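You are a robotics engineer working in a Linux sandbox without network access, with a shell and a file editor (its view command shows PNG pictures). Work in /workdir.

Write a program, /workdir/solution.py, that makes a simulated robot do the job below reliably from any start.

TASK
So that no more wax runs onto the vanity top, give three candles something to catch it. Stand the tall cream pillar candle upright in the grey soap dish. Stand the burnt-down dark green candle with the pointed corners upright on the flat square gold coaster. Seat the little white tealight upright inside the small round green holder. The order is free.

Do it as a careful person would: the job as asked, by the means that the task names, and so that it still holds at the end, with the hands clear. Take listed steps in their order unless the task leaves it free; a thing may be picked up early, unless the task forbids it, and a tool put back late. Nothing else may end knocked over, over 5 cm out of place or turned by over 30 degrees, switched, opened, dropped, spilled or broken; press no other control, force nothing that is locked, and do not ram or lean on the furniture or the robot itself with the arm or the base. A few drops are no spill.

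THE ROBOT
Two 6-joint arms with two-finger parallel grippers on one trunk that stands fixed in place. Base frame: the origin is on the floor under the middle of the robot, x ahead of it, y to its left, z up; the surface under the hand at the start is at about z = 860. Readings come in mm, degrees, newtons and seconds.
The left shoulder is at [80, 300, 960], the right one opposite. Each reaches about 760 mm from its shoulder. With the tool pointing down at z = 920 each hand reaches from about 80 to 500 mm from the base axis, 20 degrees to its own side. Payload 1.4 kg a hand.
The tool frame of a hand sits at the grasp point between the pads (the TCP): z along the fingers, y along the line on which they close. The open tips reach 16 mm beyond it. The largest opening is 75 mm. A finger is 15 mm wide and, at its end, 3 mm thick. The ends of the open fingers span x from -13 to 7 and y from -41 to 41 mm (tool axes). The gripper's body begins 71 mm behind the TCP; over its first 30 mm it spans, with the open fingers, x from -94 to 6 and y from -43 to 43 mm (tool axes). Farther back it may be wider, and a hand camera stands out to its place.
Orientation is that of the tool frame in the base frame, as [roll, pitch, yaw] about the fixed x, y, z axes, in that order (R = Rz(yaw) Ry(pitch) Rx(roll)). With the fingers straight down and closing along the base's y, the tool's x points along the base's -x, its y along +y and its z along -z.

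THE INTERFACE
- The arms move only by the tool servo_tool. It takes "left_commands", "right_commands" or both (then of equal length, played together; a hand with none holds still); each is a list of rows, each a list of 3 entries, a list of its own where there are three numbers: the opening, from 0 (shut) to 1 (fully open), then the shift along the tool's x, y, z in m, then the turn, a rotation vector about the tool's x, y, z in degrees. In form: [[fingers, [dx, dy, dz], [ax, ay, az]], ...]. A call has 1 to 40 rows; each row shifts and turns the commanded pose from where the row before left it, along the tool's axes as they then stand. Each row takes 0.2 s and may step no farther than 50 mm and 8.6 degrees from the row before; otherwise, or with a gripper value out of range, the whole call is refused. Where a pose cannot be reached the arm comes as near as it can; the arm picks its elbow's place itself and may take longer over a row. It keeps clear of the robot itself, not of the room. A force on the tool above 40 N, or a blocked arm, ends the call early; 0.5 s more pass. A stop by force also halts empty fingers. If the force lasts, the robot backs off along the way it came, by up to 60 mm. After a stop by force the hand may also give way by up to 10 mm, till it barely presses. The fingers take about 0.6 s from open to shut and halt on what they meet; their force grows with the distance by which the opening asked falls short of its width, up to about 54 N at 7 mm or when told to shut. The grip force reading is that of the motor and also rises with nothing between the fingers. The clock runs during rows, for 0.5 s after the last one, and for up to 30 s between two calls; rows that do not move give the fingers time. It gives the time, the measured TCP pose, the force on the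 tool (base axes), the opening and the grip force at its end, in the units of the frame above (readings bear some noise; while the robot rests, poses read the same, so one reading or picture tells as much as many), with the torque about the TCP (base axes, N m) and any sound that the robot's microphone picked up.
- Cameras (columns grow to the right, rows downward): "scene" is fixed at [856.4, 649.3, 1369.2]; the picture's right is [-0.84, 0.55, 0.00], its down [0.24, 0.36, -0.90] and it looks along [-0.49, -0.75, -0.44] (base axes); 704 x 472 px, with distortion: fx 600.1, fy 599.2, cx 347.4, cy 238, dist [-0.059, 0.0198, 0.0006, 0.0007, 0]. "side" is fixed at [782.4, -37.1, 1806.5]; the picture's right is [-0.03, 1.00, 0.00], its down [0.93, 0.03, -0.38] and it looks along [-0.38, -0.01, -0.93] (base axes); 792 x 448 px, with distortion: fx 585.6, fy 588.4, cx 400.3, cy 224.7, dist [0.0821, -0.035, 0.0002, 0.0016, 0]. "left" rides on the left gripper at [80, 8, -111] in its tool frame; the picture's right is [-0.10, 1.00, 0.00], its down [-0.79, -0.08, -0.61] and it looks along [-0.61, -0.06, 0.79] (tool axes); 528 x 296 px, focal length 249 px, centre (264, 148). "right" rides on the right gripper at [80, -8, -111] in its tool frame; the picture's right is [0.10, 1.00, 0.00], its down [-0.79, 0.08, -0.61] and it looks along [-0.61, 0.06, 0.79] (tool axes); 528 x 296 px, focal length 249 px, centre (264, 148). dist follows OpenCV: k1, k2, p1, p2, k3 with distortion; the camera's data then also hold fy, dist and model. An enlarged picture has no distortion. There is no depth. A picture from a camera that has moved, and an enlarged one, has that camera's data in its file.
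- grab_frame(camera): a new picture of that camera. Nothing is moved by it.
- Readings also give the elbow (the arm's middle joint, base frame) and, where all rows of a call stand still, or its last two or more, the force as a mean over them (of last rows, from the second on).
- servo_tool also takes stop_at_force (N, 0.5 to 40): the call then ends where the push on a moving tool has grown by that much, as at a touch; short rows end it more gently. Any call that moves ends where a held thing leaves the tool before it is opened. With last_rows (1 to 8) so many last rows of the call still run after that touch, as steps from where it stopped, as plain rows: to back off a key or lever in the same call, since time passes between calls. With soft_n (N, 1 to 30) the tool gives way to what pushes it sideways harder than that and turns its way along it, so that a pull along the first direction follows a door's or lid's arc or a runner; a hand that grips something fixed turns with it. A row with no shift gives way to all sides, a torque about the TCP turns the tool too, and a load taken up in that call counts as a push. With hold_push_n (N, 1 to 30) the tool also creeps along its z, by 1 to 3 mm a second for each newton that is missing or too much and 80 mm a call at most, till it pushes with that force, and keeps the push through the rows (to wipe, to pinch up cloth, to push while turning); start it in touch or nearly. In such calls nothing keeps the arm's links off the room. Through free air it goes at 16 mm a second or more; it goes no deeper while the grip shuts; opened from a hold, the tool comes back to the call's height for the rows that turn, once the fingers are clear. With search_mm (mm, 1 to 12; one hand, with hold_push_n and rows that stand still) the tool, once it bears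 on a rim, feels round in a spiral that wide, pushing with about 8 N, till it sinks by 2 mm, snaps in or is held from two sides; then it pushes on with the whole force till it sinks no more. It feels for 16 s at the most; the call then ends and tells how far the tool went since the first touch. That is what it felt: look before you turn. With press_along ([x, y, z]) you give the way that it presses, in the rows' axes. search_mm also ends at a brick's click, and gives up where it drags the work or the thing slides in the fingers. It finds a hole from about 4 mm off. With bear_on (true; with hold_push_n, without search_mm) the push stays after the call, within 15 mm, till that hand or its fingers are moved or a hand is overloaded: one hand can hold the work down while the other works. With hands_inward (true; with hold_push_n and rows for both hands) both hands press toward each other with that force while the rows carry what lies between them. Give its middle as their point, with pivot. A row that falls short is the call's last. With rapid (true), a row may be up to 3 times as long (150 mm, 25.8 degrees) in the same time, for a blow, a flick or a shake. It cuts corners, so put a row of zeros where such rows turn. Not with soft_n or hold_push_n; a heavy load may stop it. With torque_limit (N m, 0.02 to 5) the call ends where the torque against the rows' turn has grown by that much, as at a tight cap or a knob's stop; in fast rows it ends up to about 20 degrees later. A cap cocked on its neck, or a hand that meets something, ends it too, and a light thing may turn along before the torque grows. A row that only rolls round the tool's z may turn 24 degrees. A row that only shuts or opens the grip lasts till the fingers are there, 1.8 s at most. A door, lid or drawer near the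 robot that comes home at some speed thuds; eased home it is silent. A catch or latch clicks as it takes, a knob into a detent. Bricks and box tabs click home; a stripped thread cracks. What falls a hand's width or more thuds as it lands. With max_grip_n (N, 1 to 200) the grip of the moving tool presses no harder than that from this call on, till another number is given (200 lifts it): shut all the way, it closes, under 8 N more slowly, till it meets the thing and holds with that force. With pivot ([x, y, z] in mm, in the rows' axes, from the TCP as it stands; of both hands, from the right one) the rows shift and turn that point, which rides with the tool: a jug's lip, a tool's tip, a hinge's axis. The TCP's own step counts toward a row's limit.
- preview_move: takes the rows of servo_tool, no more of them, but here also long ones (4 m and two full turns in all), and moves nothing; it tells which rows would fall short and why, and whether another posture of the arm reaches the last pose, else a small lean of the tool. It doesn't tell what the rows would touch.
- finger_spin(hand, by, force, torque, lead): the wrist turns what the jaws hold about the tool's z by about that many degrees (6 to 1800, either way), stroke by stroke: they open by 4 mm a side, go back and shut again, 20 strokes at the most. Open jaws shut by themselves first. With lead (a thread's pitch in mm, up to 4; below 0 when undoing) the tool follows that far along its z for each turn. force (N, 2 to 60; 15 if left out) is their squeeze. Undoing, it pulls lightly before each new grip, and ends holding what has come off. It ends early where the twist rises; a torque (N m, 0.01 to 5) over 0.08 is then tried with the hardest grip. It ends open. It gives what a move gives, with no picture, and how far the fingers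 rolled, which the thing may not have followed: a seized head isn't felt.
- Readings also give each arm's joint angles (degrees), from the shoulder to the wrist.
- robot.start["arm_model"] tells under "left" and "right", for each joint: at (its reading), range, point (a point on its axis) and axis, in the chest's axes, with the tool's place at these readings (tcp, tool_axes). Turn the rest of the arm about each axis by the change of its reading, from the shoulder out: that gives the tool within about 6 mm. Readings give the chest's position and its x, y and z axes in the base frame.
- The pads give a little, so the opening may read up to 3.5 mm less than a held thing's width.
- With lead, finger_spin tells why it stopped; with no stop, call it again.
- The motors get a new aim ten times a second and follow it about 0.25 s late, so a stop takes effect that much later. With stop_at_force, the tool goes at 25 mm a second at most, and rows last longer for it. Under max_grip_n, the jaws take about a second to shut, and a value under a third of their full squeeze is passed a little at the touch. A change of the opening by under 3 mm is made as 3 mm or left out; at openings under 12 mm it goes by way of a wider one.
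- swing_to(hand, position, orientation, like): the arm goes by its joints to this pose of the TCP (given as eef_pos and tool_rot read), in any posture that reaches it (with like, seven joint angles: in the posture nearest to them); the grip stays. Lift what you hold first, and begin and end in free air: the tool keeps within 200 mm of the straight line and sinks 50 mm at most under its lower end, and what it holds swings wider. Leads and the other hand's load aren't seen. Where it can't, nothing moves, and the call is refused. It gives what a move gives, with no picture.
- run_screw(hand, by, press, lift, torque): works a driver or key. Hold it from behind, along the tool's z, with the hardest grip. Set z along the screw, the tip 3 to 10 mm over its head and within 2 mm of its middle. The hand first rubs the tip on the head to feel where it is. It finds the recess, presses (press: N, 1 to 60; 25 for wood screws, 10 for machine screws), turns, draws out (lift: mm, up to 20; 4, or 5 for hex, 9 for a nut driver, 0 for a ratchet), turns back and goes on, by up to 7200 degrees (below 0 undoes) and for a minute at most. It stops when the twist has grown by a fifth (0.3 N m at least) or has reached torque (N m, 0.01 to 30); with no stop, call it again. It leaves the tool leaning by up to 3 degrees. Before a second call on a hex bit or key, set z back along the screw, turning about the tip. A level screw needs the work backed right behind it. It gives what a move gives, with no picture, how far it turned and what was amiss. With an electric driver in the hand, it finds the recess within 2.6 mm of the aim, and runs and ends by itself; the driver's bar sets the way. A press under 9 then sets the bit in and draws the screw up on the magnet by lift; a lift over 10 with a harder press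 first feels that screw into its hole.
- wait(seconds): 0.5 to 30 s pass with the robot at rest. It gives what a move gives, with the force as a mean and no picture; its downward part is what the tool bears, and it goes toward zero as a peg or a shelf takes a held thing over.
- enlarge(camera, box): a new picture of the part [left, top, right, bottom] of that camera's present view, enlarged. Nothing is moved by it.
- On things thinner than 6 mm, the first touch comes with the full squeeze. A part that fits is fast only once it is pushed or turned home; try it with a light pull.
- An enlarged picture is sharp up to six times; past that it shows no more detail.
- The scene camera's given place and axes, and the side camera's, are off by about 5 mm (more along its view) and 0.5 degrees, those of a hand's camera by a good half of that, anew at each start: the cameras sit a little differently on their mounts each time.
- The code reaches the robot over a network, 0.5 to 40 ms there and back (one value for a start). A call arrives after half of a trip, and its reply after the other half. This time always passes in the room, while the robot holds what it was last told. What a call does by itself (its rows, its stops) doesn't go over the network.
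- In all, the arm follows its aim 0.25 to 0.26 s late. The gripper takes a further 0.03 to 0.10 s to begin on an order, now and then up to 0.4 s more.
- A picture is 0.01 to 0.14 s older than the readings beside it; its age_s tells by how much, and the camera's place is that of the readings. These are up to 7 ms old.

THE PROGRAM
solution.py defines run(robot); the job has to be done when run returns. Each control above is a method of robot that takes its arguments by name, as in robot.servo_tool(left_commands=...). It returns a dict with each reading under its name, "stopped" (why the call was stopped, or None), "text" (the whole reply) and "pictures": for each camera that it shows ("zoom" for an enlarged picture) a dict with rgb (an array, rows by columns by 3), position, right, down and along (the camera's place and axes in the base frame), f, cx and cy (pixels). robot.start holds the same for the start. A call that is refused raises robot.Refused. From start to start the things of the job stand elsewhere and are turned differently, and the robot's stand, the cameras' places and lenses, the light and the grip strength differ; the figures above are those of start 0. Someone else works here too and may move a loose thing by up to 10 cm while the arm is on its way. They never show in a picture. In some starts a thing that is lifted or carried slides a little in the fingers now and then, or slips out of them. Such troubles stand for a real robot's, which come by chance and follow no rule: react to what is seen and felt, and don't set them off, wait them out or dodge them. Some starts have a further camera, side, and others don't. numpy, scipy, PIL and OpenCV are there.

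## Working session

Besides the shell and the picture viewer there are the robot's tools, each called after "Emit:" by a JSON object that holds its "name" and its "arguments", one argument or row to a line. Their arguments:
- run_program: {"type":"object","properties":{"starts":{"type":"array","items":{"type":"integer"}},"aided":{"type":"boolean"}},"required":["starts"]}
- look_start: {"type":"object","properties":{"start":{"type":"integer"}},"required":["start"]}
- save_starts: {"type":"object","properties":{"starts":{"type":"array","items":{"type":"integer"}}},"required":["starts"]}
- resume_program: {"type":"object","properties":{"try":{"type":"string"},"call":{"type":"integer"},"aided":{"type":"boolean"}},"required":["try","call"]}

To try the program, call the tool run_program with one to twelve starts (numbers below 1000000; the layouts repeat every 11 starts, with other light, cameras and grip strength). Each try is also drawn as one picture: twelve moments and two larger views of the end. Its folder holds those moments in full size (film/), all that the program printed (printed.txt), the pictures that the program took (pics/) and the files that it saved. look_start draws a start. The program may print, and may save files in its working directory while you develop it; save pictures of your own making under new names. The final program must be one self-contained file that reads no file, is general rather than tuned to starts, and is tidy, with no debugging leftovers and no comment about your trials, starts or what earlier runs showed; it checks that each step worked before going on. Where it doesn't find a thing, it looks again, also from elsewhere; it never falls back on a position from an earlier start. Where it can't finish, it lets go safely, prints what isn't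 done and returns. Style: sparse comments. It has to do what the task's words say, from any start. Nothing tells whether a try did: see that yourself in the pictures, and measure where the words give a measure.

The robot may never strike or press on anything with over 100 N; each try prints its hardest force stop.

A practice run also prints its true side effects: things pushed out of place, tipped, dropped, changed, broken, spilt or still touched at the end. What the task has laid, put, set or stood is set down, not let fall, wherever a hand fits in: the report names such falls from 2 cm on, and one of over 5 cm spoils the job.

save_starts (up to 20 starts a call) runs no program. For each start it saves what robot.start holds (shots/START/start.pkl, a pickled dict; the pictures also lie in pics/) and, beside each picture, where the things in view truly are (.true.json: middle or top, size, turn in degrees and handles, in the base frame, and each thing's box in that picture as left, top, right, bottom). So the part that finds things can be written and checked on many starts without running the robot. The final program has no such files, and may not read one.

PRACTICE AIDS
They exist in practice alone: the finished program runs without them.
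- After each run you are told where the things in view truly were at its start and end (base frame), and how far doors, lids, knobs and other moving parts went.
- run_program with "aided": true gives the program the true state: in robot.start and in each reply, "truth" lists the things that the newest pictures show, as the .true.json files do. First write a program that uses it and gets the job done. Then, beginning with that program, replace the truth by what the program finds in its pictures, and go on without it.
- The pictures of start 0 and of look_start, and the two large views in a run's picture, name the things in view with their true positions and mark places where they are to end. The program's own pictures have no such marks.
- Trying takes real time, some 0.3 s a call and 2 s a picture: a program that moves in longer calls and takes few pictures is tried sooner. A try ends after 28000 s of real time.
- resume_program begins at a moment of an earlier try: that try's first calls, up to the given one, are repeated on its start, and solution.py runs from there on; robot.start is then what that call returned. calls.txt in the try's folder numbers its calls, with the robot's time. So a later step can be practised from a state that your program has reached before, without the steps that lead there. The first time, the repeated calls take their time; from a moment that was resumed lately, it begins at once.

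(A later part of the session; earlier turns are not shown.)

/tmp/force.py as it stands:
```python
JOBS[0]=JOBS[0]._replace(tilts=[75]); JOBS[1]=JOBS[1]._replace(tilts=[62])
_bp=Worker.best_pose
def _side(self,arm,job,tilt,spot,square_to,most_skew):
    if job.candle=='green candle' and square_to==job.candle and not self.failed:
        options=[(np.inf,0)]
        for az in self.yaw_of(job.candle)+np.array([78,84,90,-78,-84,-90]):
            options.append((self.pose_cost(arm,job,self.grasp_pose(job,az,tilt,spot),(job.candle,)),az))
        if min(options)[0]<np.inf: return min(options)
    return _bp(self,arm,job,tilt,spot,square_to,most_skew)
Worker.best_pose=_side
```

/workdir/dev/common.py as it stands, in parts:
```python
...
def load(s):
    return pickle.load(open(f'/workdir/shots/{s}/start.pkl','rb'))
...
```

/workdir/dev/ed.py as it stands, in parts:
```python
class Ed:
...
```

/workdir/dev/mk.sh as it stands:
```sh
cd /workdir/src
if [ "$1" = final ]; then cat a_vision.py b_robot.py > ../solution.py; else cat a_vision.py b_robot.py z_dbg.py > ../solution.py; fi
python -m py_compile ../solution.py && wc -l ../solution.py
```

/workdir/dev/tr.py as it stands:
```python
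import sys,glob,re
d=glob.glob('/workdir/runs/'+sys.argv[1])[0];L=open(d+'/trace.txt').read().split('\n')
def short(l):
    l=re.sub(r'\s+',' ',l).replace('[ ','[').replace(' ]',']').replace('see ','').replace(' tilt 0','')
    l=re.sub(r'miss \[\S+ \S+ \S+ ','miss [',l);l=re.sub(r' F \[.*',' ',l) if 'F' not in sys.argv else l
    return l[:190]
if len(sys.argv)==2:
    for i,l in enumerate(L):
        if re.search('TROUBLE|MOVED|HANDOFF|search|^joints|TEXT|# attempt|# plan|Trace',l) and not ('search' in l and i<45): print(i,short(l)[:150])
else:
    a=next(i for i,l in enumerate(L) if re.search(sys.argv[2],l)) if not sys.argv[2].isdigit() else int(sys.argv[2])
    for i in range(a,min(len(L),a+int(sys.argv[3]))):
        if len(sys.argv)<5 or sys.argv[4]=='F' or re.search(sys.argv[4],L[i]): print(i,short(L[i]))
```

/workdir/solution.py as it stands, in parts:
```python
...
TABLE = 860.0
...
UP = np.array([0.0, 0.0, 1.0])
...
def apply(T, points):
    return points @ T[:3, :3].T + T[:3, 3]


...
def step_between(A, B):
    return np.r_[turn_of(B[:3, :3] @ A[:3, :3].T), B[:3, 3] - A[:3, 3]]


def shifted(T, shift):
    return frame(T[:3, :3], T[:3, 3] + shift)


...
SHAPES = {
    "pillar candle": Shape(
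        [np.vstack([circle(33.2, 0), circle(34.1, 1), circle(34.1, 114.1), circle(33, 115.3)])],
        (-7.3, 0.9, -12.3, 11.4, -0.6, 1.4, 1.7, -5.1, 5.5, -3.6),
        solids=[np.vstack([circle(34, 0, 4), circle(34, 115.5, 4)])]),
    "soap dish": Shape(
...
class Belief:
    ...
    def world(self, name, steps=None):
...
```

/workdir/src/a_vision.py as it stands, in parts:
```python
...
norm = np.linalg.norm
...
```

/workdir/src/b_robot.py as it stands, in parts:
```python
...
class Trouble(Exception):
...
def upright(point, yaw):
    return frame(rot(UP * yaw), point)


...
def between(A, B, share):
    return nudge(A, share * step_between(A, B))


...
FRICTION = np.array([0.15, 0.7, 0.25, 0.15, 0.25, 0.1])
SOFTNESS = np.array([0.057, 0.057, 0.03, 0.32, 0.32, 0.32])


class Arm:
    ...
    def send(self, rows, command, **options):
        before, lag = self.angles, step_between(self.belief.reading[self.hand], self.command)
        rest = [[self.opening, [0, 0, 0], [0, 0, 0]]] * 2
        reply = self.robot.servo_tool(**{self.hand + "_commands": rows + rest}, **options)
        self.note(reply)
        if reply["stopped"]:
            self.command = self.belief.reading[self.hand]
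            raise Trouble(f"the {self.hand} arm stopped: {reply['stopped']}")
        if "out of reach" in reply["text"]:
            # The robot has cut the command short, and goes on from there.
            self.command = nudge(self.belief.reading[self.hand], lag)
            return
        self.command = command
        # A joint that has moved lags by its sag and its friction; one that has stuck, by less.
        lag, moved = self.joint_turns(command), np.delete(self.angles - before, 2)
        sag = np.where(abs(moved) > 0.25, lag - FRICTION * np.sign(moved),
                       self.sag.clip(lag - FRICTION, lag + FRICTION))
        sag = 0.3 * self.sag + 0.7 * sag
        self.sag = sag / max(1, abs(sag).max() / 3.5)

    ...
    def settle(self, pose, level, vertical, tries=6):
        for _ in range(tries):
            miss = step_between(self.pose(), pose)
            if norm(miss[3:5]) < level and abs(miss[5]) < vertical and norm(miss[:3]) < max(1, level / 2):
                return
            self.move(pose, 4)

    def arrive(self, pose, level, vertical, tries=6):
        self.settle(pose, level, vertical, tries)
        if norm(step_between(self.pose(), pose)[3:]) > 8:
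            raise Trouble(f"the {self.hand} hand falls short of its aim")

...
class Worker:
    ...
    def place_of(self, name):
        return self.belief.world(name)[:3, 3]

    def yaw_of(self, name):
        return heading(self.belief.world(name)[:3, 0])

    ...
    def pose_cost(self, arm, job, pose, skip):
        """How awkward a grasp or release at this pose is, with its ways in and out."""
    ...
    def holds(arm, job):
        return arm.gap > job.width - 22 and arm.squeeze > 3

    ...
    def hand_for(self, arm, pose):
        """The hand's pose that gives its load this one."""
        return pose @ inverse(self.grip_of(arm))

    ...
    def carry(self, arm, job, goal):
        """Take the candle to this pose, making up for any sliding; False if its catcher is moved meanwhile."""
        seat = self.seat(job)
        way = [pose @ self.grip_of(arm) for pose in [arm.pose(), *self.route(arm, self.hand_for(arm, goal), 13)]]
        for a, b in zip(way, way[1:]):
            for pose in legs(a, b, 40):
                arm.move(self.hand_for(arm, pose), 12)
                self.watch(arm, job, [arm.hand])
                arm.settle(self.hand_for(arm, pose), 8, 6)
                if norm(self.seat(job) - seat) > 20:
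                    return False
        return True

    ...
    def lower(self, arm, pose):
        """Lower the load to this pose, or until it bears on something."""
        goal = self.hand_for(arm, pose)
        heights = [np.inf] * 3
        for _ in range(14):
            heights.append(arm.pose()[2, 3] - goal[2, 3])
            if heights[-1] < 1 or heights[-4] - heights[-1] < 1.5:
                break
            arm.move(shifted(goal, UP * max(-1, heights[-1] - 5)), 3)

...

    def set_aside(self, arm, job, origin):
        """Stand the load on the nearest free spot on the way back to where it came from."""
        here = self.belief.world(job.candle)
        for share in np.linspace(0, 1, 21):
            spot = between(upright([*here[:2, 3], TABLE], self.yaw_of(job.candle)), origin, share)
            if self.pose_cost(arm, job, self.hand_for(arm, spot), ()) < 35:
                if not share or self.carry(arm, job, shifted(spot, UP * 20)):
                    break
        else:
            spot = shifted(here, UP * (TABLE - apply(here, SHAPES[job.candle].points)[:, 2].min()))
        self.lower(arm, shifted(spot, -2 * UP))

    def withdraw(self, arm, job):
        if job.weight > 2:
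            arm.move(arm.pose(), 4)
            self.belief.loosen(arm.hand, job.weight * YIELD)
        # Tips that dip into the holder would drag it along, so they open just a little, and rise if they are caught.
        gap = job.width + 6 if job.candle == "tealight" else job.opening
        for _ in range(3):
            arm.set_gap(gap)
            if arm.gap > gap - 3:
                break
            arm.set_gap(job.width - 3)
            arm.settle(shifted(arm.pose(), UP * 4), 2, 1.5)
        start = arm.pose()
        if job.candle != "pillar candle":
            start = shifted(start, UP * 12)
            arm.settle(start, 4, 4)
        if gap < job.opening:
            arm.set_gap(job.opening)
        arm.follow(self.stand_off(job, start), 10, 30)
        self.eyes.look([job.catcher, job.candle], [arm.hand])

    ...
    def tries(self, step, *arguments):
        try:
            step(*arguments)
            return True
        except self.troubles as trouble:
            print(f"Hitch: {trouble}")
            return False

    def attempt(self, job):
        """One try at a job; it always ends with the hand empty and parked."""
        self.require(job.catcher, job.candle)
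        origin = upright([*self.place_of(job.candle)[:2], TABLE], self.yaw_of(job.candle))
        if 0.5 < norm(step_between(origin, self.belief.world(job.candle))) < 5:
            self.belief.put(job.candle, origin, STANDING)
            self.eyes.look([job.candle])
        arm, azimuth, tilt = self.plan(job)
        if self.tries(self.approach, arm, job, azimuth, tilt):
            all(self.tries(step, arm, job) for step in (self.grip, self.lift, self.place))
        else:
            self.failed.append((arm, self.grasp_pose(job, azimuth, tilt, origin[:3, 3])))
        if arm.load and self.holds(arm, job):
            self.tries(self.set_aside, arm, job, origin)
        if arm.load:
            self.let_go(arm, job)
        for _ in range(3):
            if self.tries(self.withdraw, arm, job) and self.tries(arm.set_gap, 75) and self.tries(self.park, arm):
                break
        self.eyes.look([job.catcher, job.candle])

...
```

```bash
cd /workdir/dev; cat > moves.py <<'EOF'
# moves.py RUNGLOB : when the catchers and bystanders truly moved, and where the nearest hand was
import sys,pickle,glob,numpy as np
for d in sorted(glob.glob('/workdir/runs/'+sys.argv[1])):
    L=pickle.load(open(d+'/log.pkl','rb'));last={};out=[];hands=None
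    for i,(k,kw,r) in enumerate(L):
        if 'left_eef_pos' in r: hands=np.array([r['left_eef_pos'],r['right_eef_pos']])
        for t in r.get('truth') or []:
            n=t['name']
            if 'centre' not in t or n in('pillar candle','burnt-down candle','tealight'): continue
            c=np.array(t['centre'])
            if n in last and np.linalg.norm(c-last[n])>2.5: out.append('%s c%d %.0fmm (hand %.0f away)'%(n,i,np.linalg.norm(c-last[n]),np.linalg.norm(hands-last[n],axis=1).min()));last[n]=c
            last.setdefault(n,c)
    print(d[14:],out)
EOF
python moves.py '019_*'; python tr.py 019_start62 | cut -c1-200; grep -E "^# (plan|appr|grip|TROU)|mv r" ../runs/019_start56/trace.txt | sed -n '/plan right/,/# grip/p' | cut -c1-130 | head -30
```

```text
019_start56 []
019_start59 []
019_start62 ['soap dish c83 14mm (hand 114 away)', 'soap dish c88 3mm (hand 123 away)', 'soap dish c93 16mm (hand 108 away)']
30 # attempt pillar candle
31 # plan right 43.02037510304551 75
108  t44 c85 soap d scene q0.80 c0.87 k0.9 ok MOVED [440.3 242. 860.] yaw96 lean0.3 d14.6 err [-4.6 -0. 0.] 
118  t47 c95 soap d scene q0.88 c0.76 k0.9 ok MOVED [425.3 252.9 860.] yaw96 lean0.3 d18.7 err [-4.6 -0.1 0.] 
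247 # attempt green candle
248 # plan right -0.4165504428201068 62
264  t110 c204 green right q0.91 c1.00 k1.0 ok HANDOFF [646.4 -78.8 860.] yaw-0 lean0.1 d0.1 err [-3.6 3.2 0.] H [-1.8 1.7 -2. 3.2 0.5 -4.8]
281  search coaster scene False
282  search coaster left False
283  search coaster right False
302  t130 c230 coaste right q0.79 c1.00 k0.3 FAIL HANDOFF [587.2 -218.7 859.9] yaw0 lean0.2 d0.0 err [-2.8 1.3 -0.1] 
311  t133 c237 coaste right q0.72 c0.61 k0.1 FAIL HANDOFF [587.3 -218.7 859.9] yaw0 lean0.2 d0.0 err [-2.7 1.3 -0.1] 
337 # attempt tealight
338 # plan right 16.08587205880472 30
369  t163 c267 tealig right q0.77 c1.00 k0.7 FAIL MOVED [489.4 -177.2 886.9] yaw-5 lean2.8 d0.0 err [-4. -0.3 0.3] tilt 1 
479 joints left [0.2 0.1 -0.1 -0.6 -0.6 0.]
480 joints right [0.1 -0.1 0.6 0. -0. -1.3]
# plan right -0.26594093548417774 62
# approach right green candle -0.26594093548417774 62
  c152 203s mv r n13 at [506.1 -30.4 972.2] miss [-0.3  0.3  0.2 -7.1 -2.4  1.1] sag [ 0.2 -0.2 -0.3] gap 75.1 0.0 F [-1.9, -4.7, 
  c155 208s mv r n1 at [507.9 -31.4 970.4] miss [-0.9  0.3  2.  -5.3 -3.4 -0.6] sag [ 0.3 -0.4 -0.5] gap 75.1 0.1 F [-3.2, -3.2, -
  c157 210s mv r n3 at [513.3 -28.8 953.8] miss [-0.2  0.1 -0.2  0.4 -0.9 -2.2] sag [ 0.1 -0.4 -0.4] gap 75.1 0.0 F [-2.5, -3.6, 0
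# TROUBLE the right hand doesn't see the green candle where it was
  c161 217s mv r n1 at [513.5 -28.8 953.8] miss [-0.2  0.1 -0.1  0.6 -0.9 -2.2] sag [ 0.1 -0.4 -0.4] gap 75.1 0.0 F [-2.1, -2.1, 0
  c162 219s mv r n6 at [516.5 -28.7 965.1] miss [ 0.2 -0.2 -0.1  3.   0.1 -0.7] sag [-0.2 -0.2 -0.1] gap 75.1 0.2 F [0.5, 0.2, -2.
  c163 221s mv r n3 at [497.5 -29.3 986.2] miss [ 0.1 -0.2 -0.2  2.  -0.7  2.5] sag [-0.2  0.  -0.1] gap 75.1 0.1 F [1.4, 1.2, -1.
  c164 222s mv r n3 at [ 477.7  -27.2 1005.7] miss [ 0.4 -0.3  0.1  3.2  1.3  3.4] sag [-0.3  0.4  0. ] gap 75.1 0.0 F [3.1, 2.8, 
  c165 224s mv r n3 at [ 453.2  -29.9 1018.6] miss [-0.3  0.   0.1 -0.3 -1.5 -2.2] sag [-0.2 -0.1  0.4] gap 75.1 0.1 F [2.0, 1.8, 
  c166 225s mv r n1 at [ 453.2  -29.9 1018.6] miss [-0.3  0.   0.1 -0.3 -1.5 -2.2] sag [-0.2 -0.1  0.5] gap 75.1 0.0 F [2.2, 1.2, 
  c167 228s mv r n12 at [ 297.3 -329.7 1073.5] miss [ 0.6 -0.3 -0.4 -2.7  0.3  3.5] sag [ 0.6 -0.5  0.2] gap 75.1 0.1 F [-1.2, 2.2
# plan right 3.2807691047833103 62
# approach right green candle 3.2807691047833103 62
  c174 243s mv r n13 at [ 582.6 -105.2  967.3] miss [-0.2  1.8  0.2 -1.4 -1.7 -3.7] sag [ 0.2 -0.3 -0.3] gap 75.1 0.0 F [-4.7, -2.
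  c177 248s mv r n1 at [ 583.5 -105.3  969.4] miss [ 0.2  2.4  0.9 -0.5 -1.9 -1.6] sag [ 0.2 -0.3 -0.4] gap 75.1 0.1 F [-3.3, -2.7
  c179 250s mv r n3 at [ 585.8 -103.   957.8] miss [ 0.3 -0.1  0.1  2.   0.5  1.9] sag [ 0.1  0.1 -0.6] gap 75.1 0.0 F [-0.1, -0.7
  c180 252s mv r n3 at [ 586.9 -103.9  958.7] miss [ 0.4 -0.6 -0.1  3.1 -0.4  2.7] sag [ 0.1  0.3 -0.2] gap 75.1 0.1 F [2.9, 1.7, 
  c181 253s mv r n2 at [ 584.7 -104.5  954.6] miss [ 0.  -0.1 -0.1  0.9 -1.  -1.3] sag [0.1 0.2 0. ] gap 75.1 0.1 F [3.4, 0.6, 0.3
  c182 254s mv r n2 at [ 583.1 -104.   953.5] miss [-0.2  0.3 -0.  -0.7 -0.5 -2.5] sag [ 0.   0.2 -0.1] gap 75.1 0.1 F [-1.9, -1.1
  c184 256s mv r n4 at [ 595.7 -101.8  938.5] miss [-0.2  0.5  0.3 -1.6  1.  -3.8] sag [-0.1  0.  -0.1] gap 75.1 0.0 F [-4.1, -2.3
  c185 258s mv r n3 at [ 609.3 -102.9  930. ] miss [-0.3  0.3  0.1 -1.2 -0.8 -1.2] sag [-0.  -0.1 -0.2] gap 75.1 0.1 F [-3.6, -1.6
  c186 259s mv r n2 at [ 610.4 -101.9  931.9] miss [-0.1  0.  -0.  -0.1  0.2  0.7] sag [-0.  -0.1 -0.3] gap 75.1 0.1 F [-4.7, -1.8
  c188 264s mv r n4 at [626.8 -98.9 916.7] miss [ 0.1  0.5 -0.2 -1.4  0.7 -1.1] sag [ 0.  -0.  -0.7] gap 75.1 0.1 F [-5.4, -2.2, 0
  c189 266s mv r n3 at [ 644.2 -100.1  904.1] miss [ 0.2 -0.6 -0.1  0.8  0.   3.2] sag [ 0.2 -0.2 -0.4] gap 75.1 0.1 F [-4.6, -2.0
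  c190 267s mv r n2 at [644.1 -99.7 903.7] miss [ 0.2 -0.4 -0.   0.7  0.4  2.8] sag [ 0.3 -0.2 -0.2] gap 75.1 0.0 F [-2.5, -0.5, 1
  c192 269s mv r n2 at [ 643.7 -101.2  901.2] miss [-0.  -0.6 -0.1  0.6 -1.   0.3] sag [ 0.3 -0.5  0.5] gap 75.1 0.0 F [-5.3, -1.5
# grip right green candle
```

```bash
cd /workdir/dev; sed -n '72,135p' ../runs/019_start62/trace.txt | cut -c1-165
```

```text
# carry right pillar candle [452.7 233.5 898.5]
  c49 60s mv r n2 at [635.5 135.  970.8] miss [-0.2  0.4 -0.  -0.8 -0.3  1.5] sag [-1.6 -1.  -3.5] gap 63.2 59.7 F [-5.0, -4.1, -4.8]
   t31 c50 see pillar right q0.77 c0.54 k0.5 ok  [631.8 133.2 896.6] yaw-1 lean2.9 d0.1 err [-4.6 -0.3  0.1] tilt 3 H [-0.1  0.9 -2.2  8.2  1.2 -3.8]
   t32 c51 see soap d scene q0.94 c1.00 k0.9 ok  [452.6 233.6 860. ] yaw97 lean0.3 d0.1 err [-4.3 -0.4  0. ] tilt 0 
   t33 c52 see soap d left  q0.94 c1.00 k0.9 ok  [452.7 233.6 860. ] yaw97 lean0.3 d0.1 err [-4.3 -0.3  0. ] tilt 0 H [ 0.1 -0.7  0.4 -5.6 -3.5  1.8]
  c53 63s mv r n4 at [606.6 149.  957.1] miss [ -1.3   1.3  -0.3   0.9  -2.7 -12.8] sag [-2.1 -0.3 -3.5] gap 63.2 60.1 F [8.9, 6.8, -3.4]
   t34 c54 see pillar right q0.76 c0.54 k0.6 ok  [602.3 145.8 883. ] yaw1 lean3.8 d0.1 err [-4.6  1.1  0.4] tilt 4 H [-0.1  0.9 -2.2  8.2  1.4 -3.8]
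   t35 c55 see soap d scene q0.92 c1.00 k0.9 ok  [452.6 233.7 860. ] yaw97 lean0.3 d0.1 err [-4.4 -0.3  0. ] tilt 0 
   t36 c56 see soap d left  q0.93 c1.00 k0.9 ok  [452.6 233.7 860. ] yaw97 lean0.3 d0.0 err [-4.4 -0.3  0. ] tilt 0 H [ 0.  -0.7  0.4 -5.6 -3.5  1.7]
  c57 66s mv r n2 at [604.6 151.3 959.3] miss [ -1.2   1.3   0.   -1.3  -0.5 -10.6] sag [-2.  -0.2 -3.5] gap 63.2 59.9 F [-2.3, -2.2, -5.8]
  c58 67s mv r n2 at [605.1 150.8 959.7] miss [ -1.    1.5  -0.   -0.8  -1.  -10.2] sag [-2.   0.  -3.5] gap 63.2 59.9 F [3.6, 3.1, -4.1]
  c59 68s mv r n1 at [605.1 150.7 959.7] miss [ -1.    1.5  -0.1  -0.8  -1.1 -10.2] sag [-2.   0.1 -3.5] gap 63.2 59.8 F [4.7, 3.8, -2.9]
  c60 69s mv r n1 at [604.7 150.6 958. ] miss [ -1.3   1.4   0.1  -1.2  -1.2 -11.9] sag [-2.   0.1 -3.5] gap 63.2 59.5 F [6.6, 5.2, -3.8]
  c61 70s mv r n1 at [604.6 150.7 958.1] miss [ -1.3   1.4   0.   -1.3  -1.1 -11.8] sag [-2.1  0.1 -3.5] gap 63.2 60.2 F [5.4, 3.9, -3.2]
  c62 72s mv r n1 at [604.6 150.5 958.1] miss [ -1.2   1.6  -0.1  -1.3  -1.3 -11.8] sag [-2.   0.1 -3.5] gap 63.2 59.9 F [5.9, 3.4, -3.8]
  c63 73s mv r n3 at [572.5 165.1 952.5] miss [ -2.2   2.3  -0.   -2.8  -3.  -18. ] sag [-2.   0.1 -3.5] gap 63.2 60.2 F [6.7, 6.5, -3.2]
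   t37 c64 see pillar right q0.83 c0.54 k0.8 ok  [567.2 161.1 878.5] yaw3 lean4.9 d0.1 err [-4.9  0.3  0.8] tilt 6 H [-0.1  0.9 -2.2  8.2  1.5 -3.9]
   t38 c65 see soap d scene q0.92 c1.00 k0.9 ok  [452.5 233.8 860. ] yaw97 lean0.3 d0.1 err [-4.4 -0.2  0. ] tilt 0 
   t39 c66 see soap d left  q0.94 c1.00 k0.9 ok  [452.5 233.8 860. ] yaw97 lean0.3 d0.0 err [-4.4 -0.2  0. ] tilt 0 H [ 0.  -0.7  0.3 -5.6 -3.6  1.7]
  c67 75s mv r n1 at [573.4 165.8 952.9] miss [ -1.8   2.    0.1  -1.8  -2.3 -17.6] sag [-2.1 -0.  -3.5] gap 63.2 59.7 F [6.9, 6.3, -3.8]
  c68 76s mv r n1 at [573.4 165.8 953.1] miss [ -1.7   1.9   0.   -1.8  -2.3 -17.4] sag [-2.2 -0.  -3.5] gap 63.2 60.1 F [6.3, 3.5, -3.9]
  c69 78s mv r n1 at [573.4 165.8 953.2] miss [ -1.7   1.9   0.   -1.8  -2.3 -17.3] sag [-2.3 -0.  -3.5] gap 63.2 60.2 F [4.9, 4.4, -5.3]
  c70 79s mv r n1 at [573.1 166.  953.4] miss [ -1.7   1.9   0.1  -2.1  -2.1 -17.1] sag [-2.4 -0.  -3.5] gap 63.2 60.4 F [2.5, 1.9, -5.6]
  c71 80s mv r n1 at [573.5 165.6 953.5] miss [ -1.7   1.9   0.1  -1.7  -2.5 -17. ] sag [-2.4 -0.  -3.5] gap 63.2 59.6 F [3.0, 3.2, -5.1]
  c72 81s mv r n1 at [573.5 165.6 953.7] miss [ -1.7   1.9   0.1  -1.7  -2.5 -16.8] sag [-2.4 -0.  -3.5] gap 63.2 59.7 F [2.5, 2.0, -6.2]
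  c73 83s mv r n3 at [543.3 182.5 957.3] miss [ -2.    1.5  -0.2  -1.2  -1.8 -13.7] sag [-2.3  0.1 -3.5] gap 63.2 60.3 F [7.3, 6.1, -3.8]
   t40 c74 see pillar right q0.77 c0.54 k0.8 ok  [539.2 179.2 883.2] yaw5 lean4.0 d0.0 err [-5.   1.3  1.6] tilt 5 H [-0.1  0.9 -2.2  8.3  1.5 -3.9]
   t41 c75 see soap d scene q0.87 c0.99 k0.9 ok  [452.4 233.9 860. ] yaw97 lean0.3 d0.1 err [-4.5 -0.1  0. ] tilt 0 
   t42 c76 see soap d left  q0.94 c1.00 k0.9 ok  [452.4 233.8 860. ] yaw97 lean0.3 d0.1 err [-4.5 -0.2  0. ] tilt 0 H [-0.  -0.7  0.3 -5.6 -3.6  1.7]
  c77 85s mv r n1 at [541.9 181.1 954.9] miss [ -1.9   2.1   0.1  -2.5  -3.  -16.2] sag [-2.1  0.  -3.5] gap 63.2 60.1 F [6.3, 5.7, -4.0]
  c78 86s mv r n1 at [541.9 181.3 954.2] miss [ -2.    1.9  -0.3  -2.4  -2.9 -16.9] sag [-2.   0.  -3.5] gap 63.2 60.4 F [6.1, 6.1, -3.0]
  c79 88s mv r n1 at [541.8 181.3 954.2] miss [ -1.9   2.    0.   -2.6  -2.9 -16.9] sag [-2.   0.  -3.5] gap 63.2 59.9 F [1.7, 1.7, -5.3]
  c80 89s mv r n1 at [541.8 181.3 954.4] miss [ -1.9   2.    0.   -2.6  -2.9 -16.7] sag [-1.9 -0.  -3.5] gap 63.2 60.5 F [2.6, 1.7, -4.6]
  c81 90s mv r n1 at [541.8 181.4 954.4] miss [ -1.9   2.    0.   -2.6  -2.8 -16.7] sag [-1.9 -0.  -3.5] gap 63.2 60.1 F [-0.9, -0.8, -5.8]
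  c82 91s mv r n1 at [541.8 181.4 954.5] miss [ -1.8   2.    0.1  -2.6  -2.8 -16.6] sag [-1.9 -0.  -3.5] gap 63.2 60.1 F [-0.2, -0.7, -4.0]
  c83 92s mv r n3 at [516.2 194.9 952.3] miss [ -2.4   1.5  -0.9   2.5  -5.5 -19.3] sag [-2.2  0.  -3.5] gap 63.2 59.3 F [3.5, 3.0, -5.5]
   t43 c84 see pillar right q0.78 c0.54 k0.8 ok  [512.9 191.4 878.2] yaw7 lean3.6 d0.0 err [-5.8  1.4  1.6] tilt 4 H [-0.1  0.9 -2.2  8.3  1.5 -3.9]
   t44 c85 see soap d scene q0.80 c0.87 k0.9 ok MOVED [440.3 242.  860. ] yaw96 lean0.3 d14.6 err [-4.6 -0.   0. ] tilt 0 
   t45 c86 see soap d left  q0.86 c0.94 k0.9 ok  [440.4 241.8 860. ] yaw96 lean0.3 d0.2 err [-4.5 -0.2  0. ] tilt 0 H [ 0.  -0.7  0.4 -5.5 -3.6  1.8]
  c87 96s mv r n2 at [514.5 196.4 954.5] miss [ -2.2   1.5  -0.6   0.7  -4.1 -17.1] sag [-2.3  0.  -3.5] gap 63.2 59.9 F [5.0, 4.0, -5.0]
  c88 98s mv r n1 at [514.2 196.6 954.6] miss [ -2.1   1.5  -0.4   0.4  -3.9 -17. ] sag [-2.3  0.  -3.5] gap 63.2 60.0 F [5.9, 4.6, -5.7]
  c89 99s mv r n1 at [514.2 196.7 954.7] miss [ -2.1   1.5  -0.4   0.3  -3.8 -16.9] sag [-2.4  0.  -3.5] gap 63.2 60.1 F [5.6, 4.1, -5.2]
  c90 100s mv r n1 at [514.1 196.7 955. ] miss [ -2.1   1.5  -0.4   0.2  -3.8 -16.6] sag [-2.4  0.  -3.5] gap 63.2 59.6 F [5.0, 3.9, -5.6]
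  c91 101s mv r n1 at [513.4 197.1 955. ] miss [ -1.8   1.8  -0.4  -0.4  -3.4 -16.6] sag [-2.4  0.  -3.5] gap 63.2 59.6 F [3.8, 3.7, -4.6]
  c92 102s mv r n1 at [513.3 197.1 955.2] miss [ -1.8   1.7  -0.3  -0.5  -3.4 -16.4] sag [-2.4  0.  -3.5] gap 63.2 60.5 F [4.8, 4.5, -5.6]
  c93 104s mv r n3 at [479.8 216.  961.3] miss [ -1.7   1.3   0.7  -3.4  -0.7 -10.9] sag [-2.1 -0.2 -3.5] gap 63.2 60.4 F [4.9, 6.4, -4.7]
   t46 c94 see pillar right q0.69 c0.54 k0.8 ok  [477.4 214.  887.1] yaw10 lean2.3 d0.0 err [-4.1  0.9  1.5] tilt 3 H [-0.1  0.9 -2.2  8.3  1.5 -4. ]
   t47 c95 see soap d scene q0.88 c0.76 k0.9 ok MOVED [425.3 252.9 860. ] yaw96 lean0.3 d18.7 err [-4.6 -0.1  0. ] tilt 0 
   t48 c96 see soap d left  q0.87 c0.65 k1.0 ok  [425.4 252.7 860. ] yaw96 lean0.3 d0.2 err [-4.5 -0.3  0. ] tilt 0 H [-0.  -0.8  0.4 -5.3 -3.6  1.9]
  c97 107s mv r n2 at [481.2 214.9 961.2] miss [ -1.5   1.2   0.3  -2.1  -2.  -11. ] sag [-2.  -0.3 -3.5] gap 63.2 59.9 F [-0.8, -1.8, -5.7]
  c98 108s mv r n1 at [480.9 215.1 961.2] miss [ -1.5   1.2   0.3  -2.4  -1.8 -11. ] sag [-1.9 -0.3 -3.5] gap 63.2 59.9 F [-0.3, -0.8, -5.6]
  c99 109s mv r n1 at [481.1 215.  961.3] miss [ -1.4   1.3   0.   -2.2  -1.9 -10.9] sag [-1.8 -0.3 -3.5] gap 63.2 60.0 F [-0.5, 0.1, -5.7]
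  c100 110s mv r n1 at [480.8 215.3 961.3] miss [ -1.4   1.3   0.   -2.5  -1.6 -10.9] sag [-1.7 -0.3 -3.5] gap 63.2 59.9 F [0.5, 0.2, -4.7]
  c101 112s mv r n1 at [481.3 214.9 961.3] miss [ -1.4   1.3   0.   -2.   -2.  -10.9] sag [-1.6 -0.3 -3.5] gap 63.2 59.6 F [0.8, 1.8, -4.4]
  c102 113s mv r n1 at [481.2 215.2 961.6] miss [ -1.4   1.2   0.   -2.2  -1.7 -10.6] sag [-1.6 -0.3 -3.5] gap 63.2 59.6 F [4.0, 5.1, -4.3]
# carry right pillar candle [425.4 252.7 898.5]
  c103 114s mv r n1 at [479.9 214.8 961. ] miss [ -0.7   0.6   0.1  -1.3  -0.4 -10.6] sag [-2.1 -0.7 -3.2] gap 63.2 59.4 F [0.8, -0.1, -5.1]
   t49 c104 see pillar right q0.66 c0.54 k0.8 ok  [476.5 211.6 886.8] yaw10 lean3.4 d0.0 err [-4.2  0.3  1.2] tilt 4 H [-0.1  0.9 -2.2  8.2  1.5 -3.9]
   t50 c105 see soap d scene q0.88 c0.78 k0.9 ok  [425.4 252.8 860. ] yaw96 lean0.3 d0.1 err [-4.6 -0.2  0. ] tilt 0 
   t51 c106 see soap d left  q0.88 c0.64 k1.0 ok  [425.5 252.8 860. ] yaw96 lean0.3 d0.1 err [-4.4 -0.2  0. ] tilt 0 H [-0.1 -0.8  0.4 -5.2 -3.6  1.9]
  c107 118s mv r n3 at [480.3 213.7 962.3] miss [-1.3  1.1  0.  -0.7 -1.1 -9.3] sag [-2.1 -0.4 -3.5] gap 63.2 61.0 F [0.5, 0.9, -4.3]
  c108 119s mv r n2 at [479.9 214.2 961.8] miss [-1.1  1.1 -0.  -1.1 -0.7 -9.8] sag [-2.1 -0.3 -3.5] gap 63.2 59.9 F [5.0, 5.2, -4.3]
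  c109 120s mv r n1 at [479.7 214.1 961.6] miss [-1.3  1.1 -0.  -1.3 -0.8 -9.9] sag [-2.1 -0.1 -3.5] gap 63.2 60.2 F [3.6, 4.5, -4.4]
  c110 121s mv r n1 at [480.3 213.7 961.5] miss [ -1.3   1.1  -0.1  -0.7  -1.2 -10. ] sag [-2.1 -0.  -3.5] gap 63.2 60.5 F [4.1, 5.2, -4.1]
```

```bash
cd /workdir/dev; python - <<'EOF'
from ed import Ed
r=Ed('b_robot.py')
r("self.sag = sag / max(1, abs(sag).max() / 3.5)","self.sag = sag / max(1, (abs(sag) / MOST_SAG).max())")
r("SOFTNESS = np.array([0.057, 0.057, 0.03, 0.32, 0.32, 0.32])\n","SOFTNESS = np.array([0.057, 0.057, 0.03, 0.32, 0.32, 0.32])\nMOST_SAG = np.array([5, 5, 5, 8, 8, 8])\n")
r("if norm(step_between(self.pose(), pose)[3:]) > 8:","if norm(step_between(self.pose(), pose)[3:]) > 6 + vertical:")
r("arm.settle(self.hand_for(arm, pose), 8, 6)","arm.arrive(self.hand_for(arm, pose), 8, 6)")
r("        for _ in range(14):\n            heights","        for _ in range(40):\n            heights")
r.between('''    def set_aside(self, arm, job, origin):''','''    def withdraw(self''','''    def set_aside(self, arm, job, origin):
        """Stand the load on the nearest free spot on the way back to where it came from."""
        here = upright([*self.place_of(job.candle)[:2], TABLE], self.yaw_of(job.candle))
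        for share in np.linspace(0, 1, 21):
            spot = between(here, origin, share)
            if self.pose_cost(arm, job, self.hand_for(arm, spot), ()) < 35:
                if not share or self.carry(arm, job, shifted(spot, UP * 20)):
                    return self.lower(arm, shifted(spot, -2 * UP))
        raise Trouble(f"there is no free spot for the {job.candle}")

    def put_down(self, arm):
        """Lower the load straight down, as it is held."""
        pose = self.belief.world(arm.load)
        self.lower(arm, shifted(pose, UP * (TABLE - 2 - apply(pose, SHAPES[arm.load].points)[:, 2].min())))

''')
r('''        if arm.load and self.holds(arm, job):
            self.tries(self.set_aside, arm, job, origin)
''','''        if arm.load and self.holds(arm, job) and not self.tries(self.set_aside, arm, job, origin):
            if self.holds(arm, job):
                self.tries(self.put_down, arm)
''')
EOF
bash mk.sh; cat /tmp/force.py >> ../solution.py; grep -h -o "sag \[[^]]*\]" ../runs/01[3-8]_*/trace.txt | tr -d '[]' | awk '{for(i=2;i<=4;i++){v=$i<0?-$i:$i; if(v>m[i])m[i]=v; if(v>=3.95)n[i]++}} END{print m[2],m[3],m[4],n[2],n[3],n[4],NR}'; grep -c "sag \[.* -4\. \]" ../runs/01[3-8]_*/trace.txt | grep -v ":0"
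```

```text
1344 ../solution.py
4. 4 4 46 96 311 4979
../runs/013_start26/trace.txt:1
../runs/014_start35/trace.txt:2
../runs/014_start37/trace.txt:1
../runs/014_start40/trace.txt:2
../runs/017_start55/trace.txt:38
../runs/017_start56/trace.txt:28
../runs/017_start59/trace.txt:23
../runs/017_start64/trace.txt:40
../runs/018_start55/trace.txt:30
../runs/018_start56/trace.txt:32
../runs/018_start64/trace.txt:36
```

Emit:
{"name": "run_program", "arguments": {
  "starts": [62,57,61],
  "aided": true
}}

```text
start 62: the program ran to its end; ended at 376 s after 282 calls; force stops 0; side effects: none; picture: runs/020_start62/film.png
truly, at the start (base frame, mm): pillar candle middle [652.0, 143.0, 919.0], turned 12.0 degrees; soap dish middle [457.0, 234.0, 872.0], turned 97.0 degrees; burnt-down candle middle [650.0, -82.0, 892.0], turned -90.0 degrees; candle coaster middle [590.0, -220.0, 861.0], turned -90.0 degrees; tealight middle [500.0, -175.0, 868.0], turned 36.0 degrees; tealight holder top [481.0, 77.0, 868.0], turned 166.0 degrees; lighter safety slide middle [490.0, -484.0, 882.0], slid to 0.0 (shut 0.0, open 10.0); candle lighter middle [490.0, -554.0, 870.0], turned -90.0 degrees; plastic scraper middle [570.0, -485.0, 867.0], turned -90.0 degrees; lighter button middle [490.0, -534.0, 884.0], slid to -0.0 (shut 0.0, open 5.0); tealight holder middle [481.0, 77.0, 873.0], turned 166.0 degrees; small dish middle [705.0, -345.0, 875.0], turned -90.0 degrees; face cloth middle [518.0, 598.0, 863.0], its own corners [[425.0, 695.0, 863.0], [419.0, 511.0, 864.0], [605.0, 504.0, 863.0], [610.0, 688.0, 863.0]], 100% lying open; corner cabinet drawer middle [700.0, -505.0, 737.0], slid to 0.0 (shut 0.0, open 615.0); hair dryer middle [766.0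, -589.0, 883.0], turned -90.0 degrees; bath oil bottle middle [839.0, -341.0, 919.0], turned -125.0 degrees
truly, at the end (base frame, mm): pillar candle middle [458.0, 233.0, 929.0], turned 47.0 degrees; soap dish middle [457.0, 234.0, 872.0], turned 97.0 degrees; burnt-down candle middle [592.0, -221.0, 894.0], turned -90.0 degrees; candle coaster middle [590.0, -220.0, 861.0], turned -90.0 degrees; tealight middle [482.0, 78.0, 876.0], turned 63.0 degrees; tealight holder top [481.0, 77.0, 868.0], turned 166.0 degrees; candle lighter middle [490.0, -554.0, 870.0], turned -90.0 degrees; lighter button middle [490.0, -534.0, 884.0], slid to -0.0 (shut 0.0, open 5.0); tealight holder middle [481.0, 77.0, 873.0], turned 166.0 degrees; plastic scraper middle [570.0, -485.0, 867.0], turned -90.0 degrees; face cloth middle [518.0, 598.0, 863.0], its own corners [[425.0, 695.0, 863.0], [419.0, 511.0, 864.0], [605.0, 504.0, 863.0], [610.0, 688.0, 863.0]], 100% lying open
truly, parts that move: lighter safety slide slides from 0 (shut) to 10 (open) mm: 0 at the start, 0 to 0 on the way, 0 at the end; lighter button slides from 0 (shut) to 5 (open) mm: -0 at the start, -0 to -0 on the way, -0 at the end; corner cabinet drawer slides from 0 (shut) to 615 (open) mm: 0 at the start, 0 to 0 on the way, 0 at the end; top vanity drawer slides from 0 (shut) to 615 (open) mm: 0 at the start, 0 to 0 on the way, 0 at the end; second vanity drawer slides from 0 (shut) to 615 (open) mm: 0 at the start, 0 to 0 on the way, 0 at the end; candle warmer switch slides from 0 (shut) to 17 (open) mm: 0 at the start, 0 to 0 on the way, 0 at the end; spray bottle trigger turns from 0 (shut) to 20 (open) degrees: -0 at the start, -0 to -0 on the way, -0 at the end; soap pump slides from 0 (shut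) to 9 (open) mm: -0 at the start, -0 to -0 on the way, -0 at the end
side camera dropped
Hitch: the right arm stopped: stopped in row 4 (right hand): the held thing left the tool; the commanded pose is now the measured one
Hitch: the left hand doesn't see the pillar candle where it was
Done: the pillar candle onto the soap dish
Done: the green candle onto the coaster
Done: the tealight onto the holder
calls 282 pics 131 clock 372.9 cpu 127

start 57: the program ran to its end; ended at 366 s after 257 calls; force stops 0; side effects: none; picture: runs/020_start57/film.png
truly, at the start (base frame, mm): pillar candle middle [617.0, 147.0, 919.0], turned 16.0 degrees; soap dish middle [480.0, 365.0, 872.0], turned 75.0 degrees; burnt-down candle middle [600.0, 18.0, 892.0], turned -90.0 degrees; candle coaster middle [540.0, -120.0, 861.0], turned -90.0 degrees; tealight middle [476.0, -37.0, 868.0], turned 27.0 degrees; tealight holder top [462.0, 138.0, 868.0], turned 155.0 degrees; lighter safety slide middle [440.0, -384.0, 882.0], slid to 0.0 (shut 0.0, open 10.0); candle lighter middle [440.0, -454.0, 870.0], turned -90.0 degrees; lighter button middle [440.0, -434.0, 884.0], slid to -0.0 (shut 0.0, open 5.0); plastic scraper middle [520.0, -385.0, 867.0], turned -90.0 degrees; tealight holder middle [462.0, 138.0, 873.0], turned 155.0 degrees; small dish middle [655.0, -245.0, 875.0], turned -90.0 degrees; corner cabinet drawer middle [650.0, -405.0, 737.0], slid to 0.0 (shut 0.0, open 615.0); candle snuffer middle [713.0, 240.0, 877.0], turned 88.0 degrees; hair dryer middle [716.0, -489.0, 883.0], turned -90.0 degrees; top vanity drawer middle [651.0, 130.0, 742.0], slid to 0.0 (shut 0.0, open 615.0)
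truly, at the end (base frame, mm): pillar candle middle [482.0, 366.0, 929.0], turned 40.0 degrees; soap dish middle [480.0, 365.0, 872.0], turned 75.0 degrees; burnt-down candle middle [542.0, -121.0, 894.0], turned -87.0 degrees; candle coaster middle [540.0, -120.0, 861.0], turned -90.0 degrees; tealight middle [464.0, 138.0, 876.0], turned 48.0 degrees; tealight holder top [462.0, 138.0, 868.0], turned 155.0 degrees; lighter safety slide middle [440.0, -384.0, 882.0], slid to 0.0 (shut 0.0, open 10.0); lighter button middle [440.0, -434.0, 884.0], slid to -0.0 (shut 0.0, open 5.0); candle lighter middle [440.0, -454.0, 870.0], turned -90.0 degrees; plastic scraper middle [520.0, -385.0, 867.0], turned -90.0 degrees; tealight holder middle [462.0, 138.0, 873.0], turned 155.0 degrees; small dish middle [655.0, -245.0, 875.0], turned -90.0 degrees; hair dryer middle [716.0, -489.0, 883.0], turned -90.0 degrees
truly, parts that move: lighter safety slide slides from 0 (shut) to 10 (open) mm: 0 at the start, 0 to 0 on the way, 0 at the end; lighter button slides from 0 (shut) to 5 (open) mm: -0 at the start, -0 to -0 on the way, -0 at the end; corner cabinet drawer slides from 0 (shut) to 615 (open) mm: 0 at the start, 0 to 0 on the way, 0 at the end; top vanity drawer slides from 0 (shut) to 615 (open) mm: 0 at the start, 0 to 0 on the way, 0 at the end; cool shot button slides from 0 (shut) to 4 (open) mm: -0 at the start, -0 to -0 on the way, -0 at the end; candle warmer switch slides from 0 (shut) to 17 (open) mm: 0 at the start, 0 to 0 on the way, 0 at the end; soap pump slides from 0 (shut) to 9 (open) mm: -0 at the start, -0 to -0 on the way, -0 at the end; second vanity drawer slides from 0 (shut) to 615 (open) mm: 0 at the start, 0 to 0 on the way, 0 at the end
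Done: the pillar candle onto the soap dish
Done: the green candle onto the coaster
Done: the tealight onto the holder
calls 257 pics 139 clock 358.2 cpu 176

start 61: the program ran to its end; ended at 512 s after 340 calls; force stops 0; side effects: none; picture: runs/020_start61/film.png
truly, at the start (base frame, mm): pillar candle middle [589.0, 153.0, 919.0], turned -69.0 degrees; soap dish middle [458.0, 224.0, 872.0], turned -176.0 degrees; burnt-down candle middle [600.0, -32.0, 892.0], turned -90.0 degrees; candle coaster middle [540.0, -170.0, 861.0], turned -90.0 degrees; tealight middle [413.0, -188.0, 868.0], turned 28.0 degrees; tealight holder top [403.0, 22.0, 868.0], turned -78.0 degrees; lighter safety slide middle [440.0, -434.0, 882.0], slid to 0.0 (shut 0.0, open 10.0); candle lighter middle [440.0, -504.0, 870.0], turned -90.0 degrees; plastic scraper middle [520.0, -435.0, 867.0], turned -90.0 degrees; lighter button middle [440.0, -484.0, 884.0], slid to -0.0 (shut 0.0, open 5.0); small dish middle [655.0, -295.0, 875.0], turned -90.0 degrees; tealight holder middle [403.0, 22.0, 873.0], turned -78.0 degrees; corner cabinet drawer middle [650.0, -455.0, 737.0], slid to 0.0 (shut 0.0, open 615.0); hair dryer middle [716.0, -539.0, 883.0], turned -90.0 degrees; face cloth middle [468.0, 648.0, 863.0], its own corners [[375.0, 745.0, 863.0], [369.0, 561.0, 864.0], [555.0, 554.0, 863.0], [560.0, 738.0, 863.0]], 100% lying open; bath oil bottle middle [789.0, -291.0, 919.0], turned -125.0 degrees
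truly, at the end (base frame, mm): pillar candle middle [460.0, 225.0, 929.0], turned -69.0 degrees; soap dish middle [458.0, 224.0, 872.0], turned -176.0 degrees; burnt-down candle middle [542.0, -170.0, 894.0], turned -90.0 degrees; candle coaster middle [540.0, -170.0, 861.0], turned -90.0 degrees; tealight middle [402.0, 21.0, 876.0], turned 51.0 degrees; tealight holder top [403.0, 22.0, 868.0], turned -78.0 degrees; lighter safety slide middle [440.0, -434.0, 882.0], slid to 0.0 (shut 0.0, open 10.0); candle lighter middle [440.0, -504.0, 870.0], turned -90.0 degrees; lighter button middle [440.0, -484.0, 884.0], slid to -0.0 (shut 0.0, open 5.0); plastic scraper middle [520.0, -435.0, 867.0], turned -90.0 degrees; tealight holder middle [403.0, 22.0, 873.0], turned -78.0 degrees; face cloth middle [468.0, 648.0, 863.0], its own corners [[375.0, 745.0, 863.0], [369.0, 561.0, 864.0], [555.0, 554.0, 863.0], [560.0, 738.0, 863.0]], 100% lying open; small dish middle [655.0, -295.0, 875.0], turned -90.0 degrees; vanity light switch middle [150.0, -735.0, 1175.0], turned to 25.0 degrees (shut -25.0, open 25.0); candle snuffer middle [713.0, 190.0, 877.0], turned 88.0 degrees
truly, parts that move: lighter safety slide slides from 0 (shut) to 10 (open) mm: 0 at the start, 0 to 0 on the way, 0 at the end; lighter button slides from 0 (shut) to 5 (open) mm: -0 at the start, -0 to -0 on the way, -0 at the end; corner cabinet drawer slides from 0 (shut) to 615 (open) mm: 0 at the start, 0 to 0 on the way, 0 at the end; cool shot button slides from 0 (shut) to 4 (open) mm: -0 at the start, -0 to -0 on the way, -0 at the end; top vanity drawer slides from 0 (shut) to 615 (open) mm: 0 at the start, 0 to 0 on the way, 0 at the end; candle warmer switch slides from 0 (shut) to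 17 (open) mm: 0 at the start, 0 to 0 on the way, 0 at the end; second vanity drawer slides from 0 (shut) to 615 (open) mm: 0 at the start, 0 to 0 on the way, 0 at the end; spray bottle trigger turns from 0 (shut) to 20 (open) degrees: -0 at the start, -0 to -0 on the way, -0 at the end
side camera dropped
Hitch: the left hand falls short of its aim
Hitch: the left hand falls short of its aim
Hitch: the left hand doesn't see the green candle where it was
Done: the pillar candle onto the soap dish
Done: the green candle onto the coaster
Done: the tealight onto the holder
calls 340 pics 168 clock 505.3 cpu 209
```

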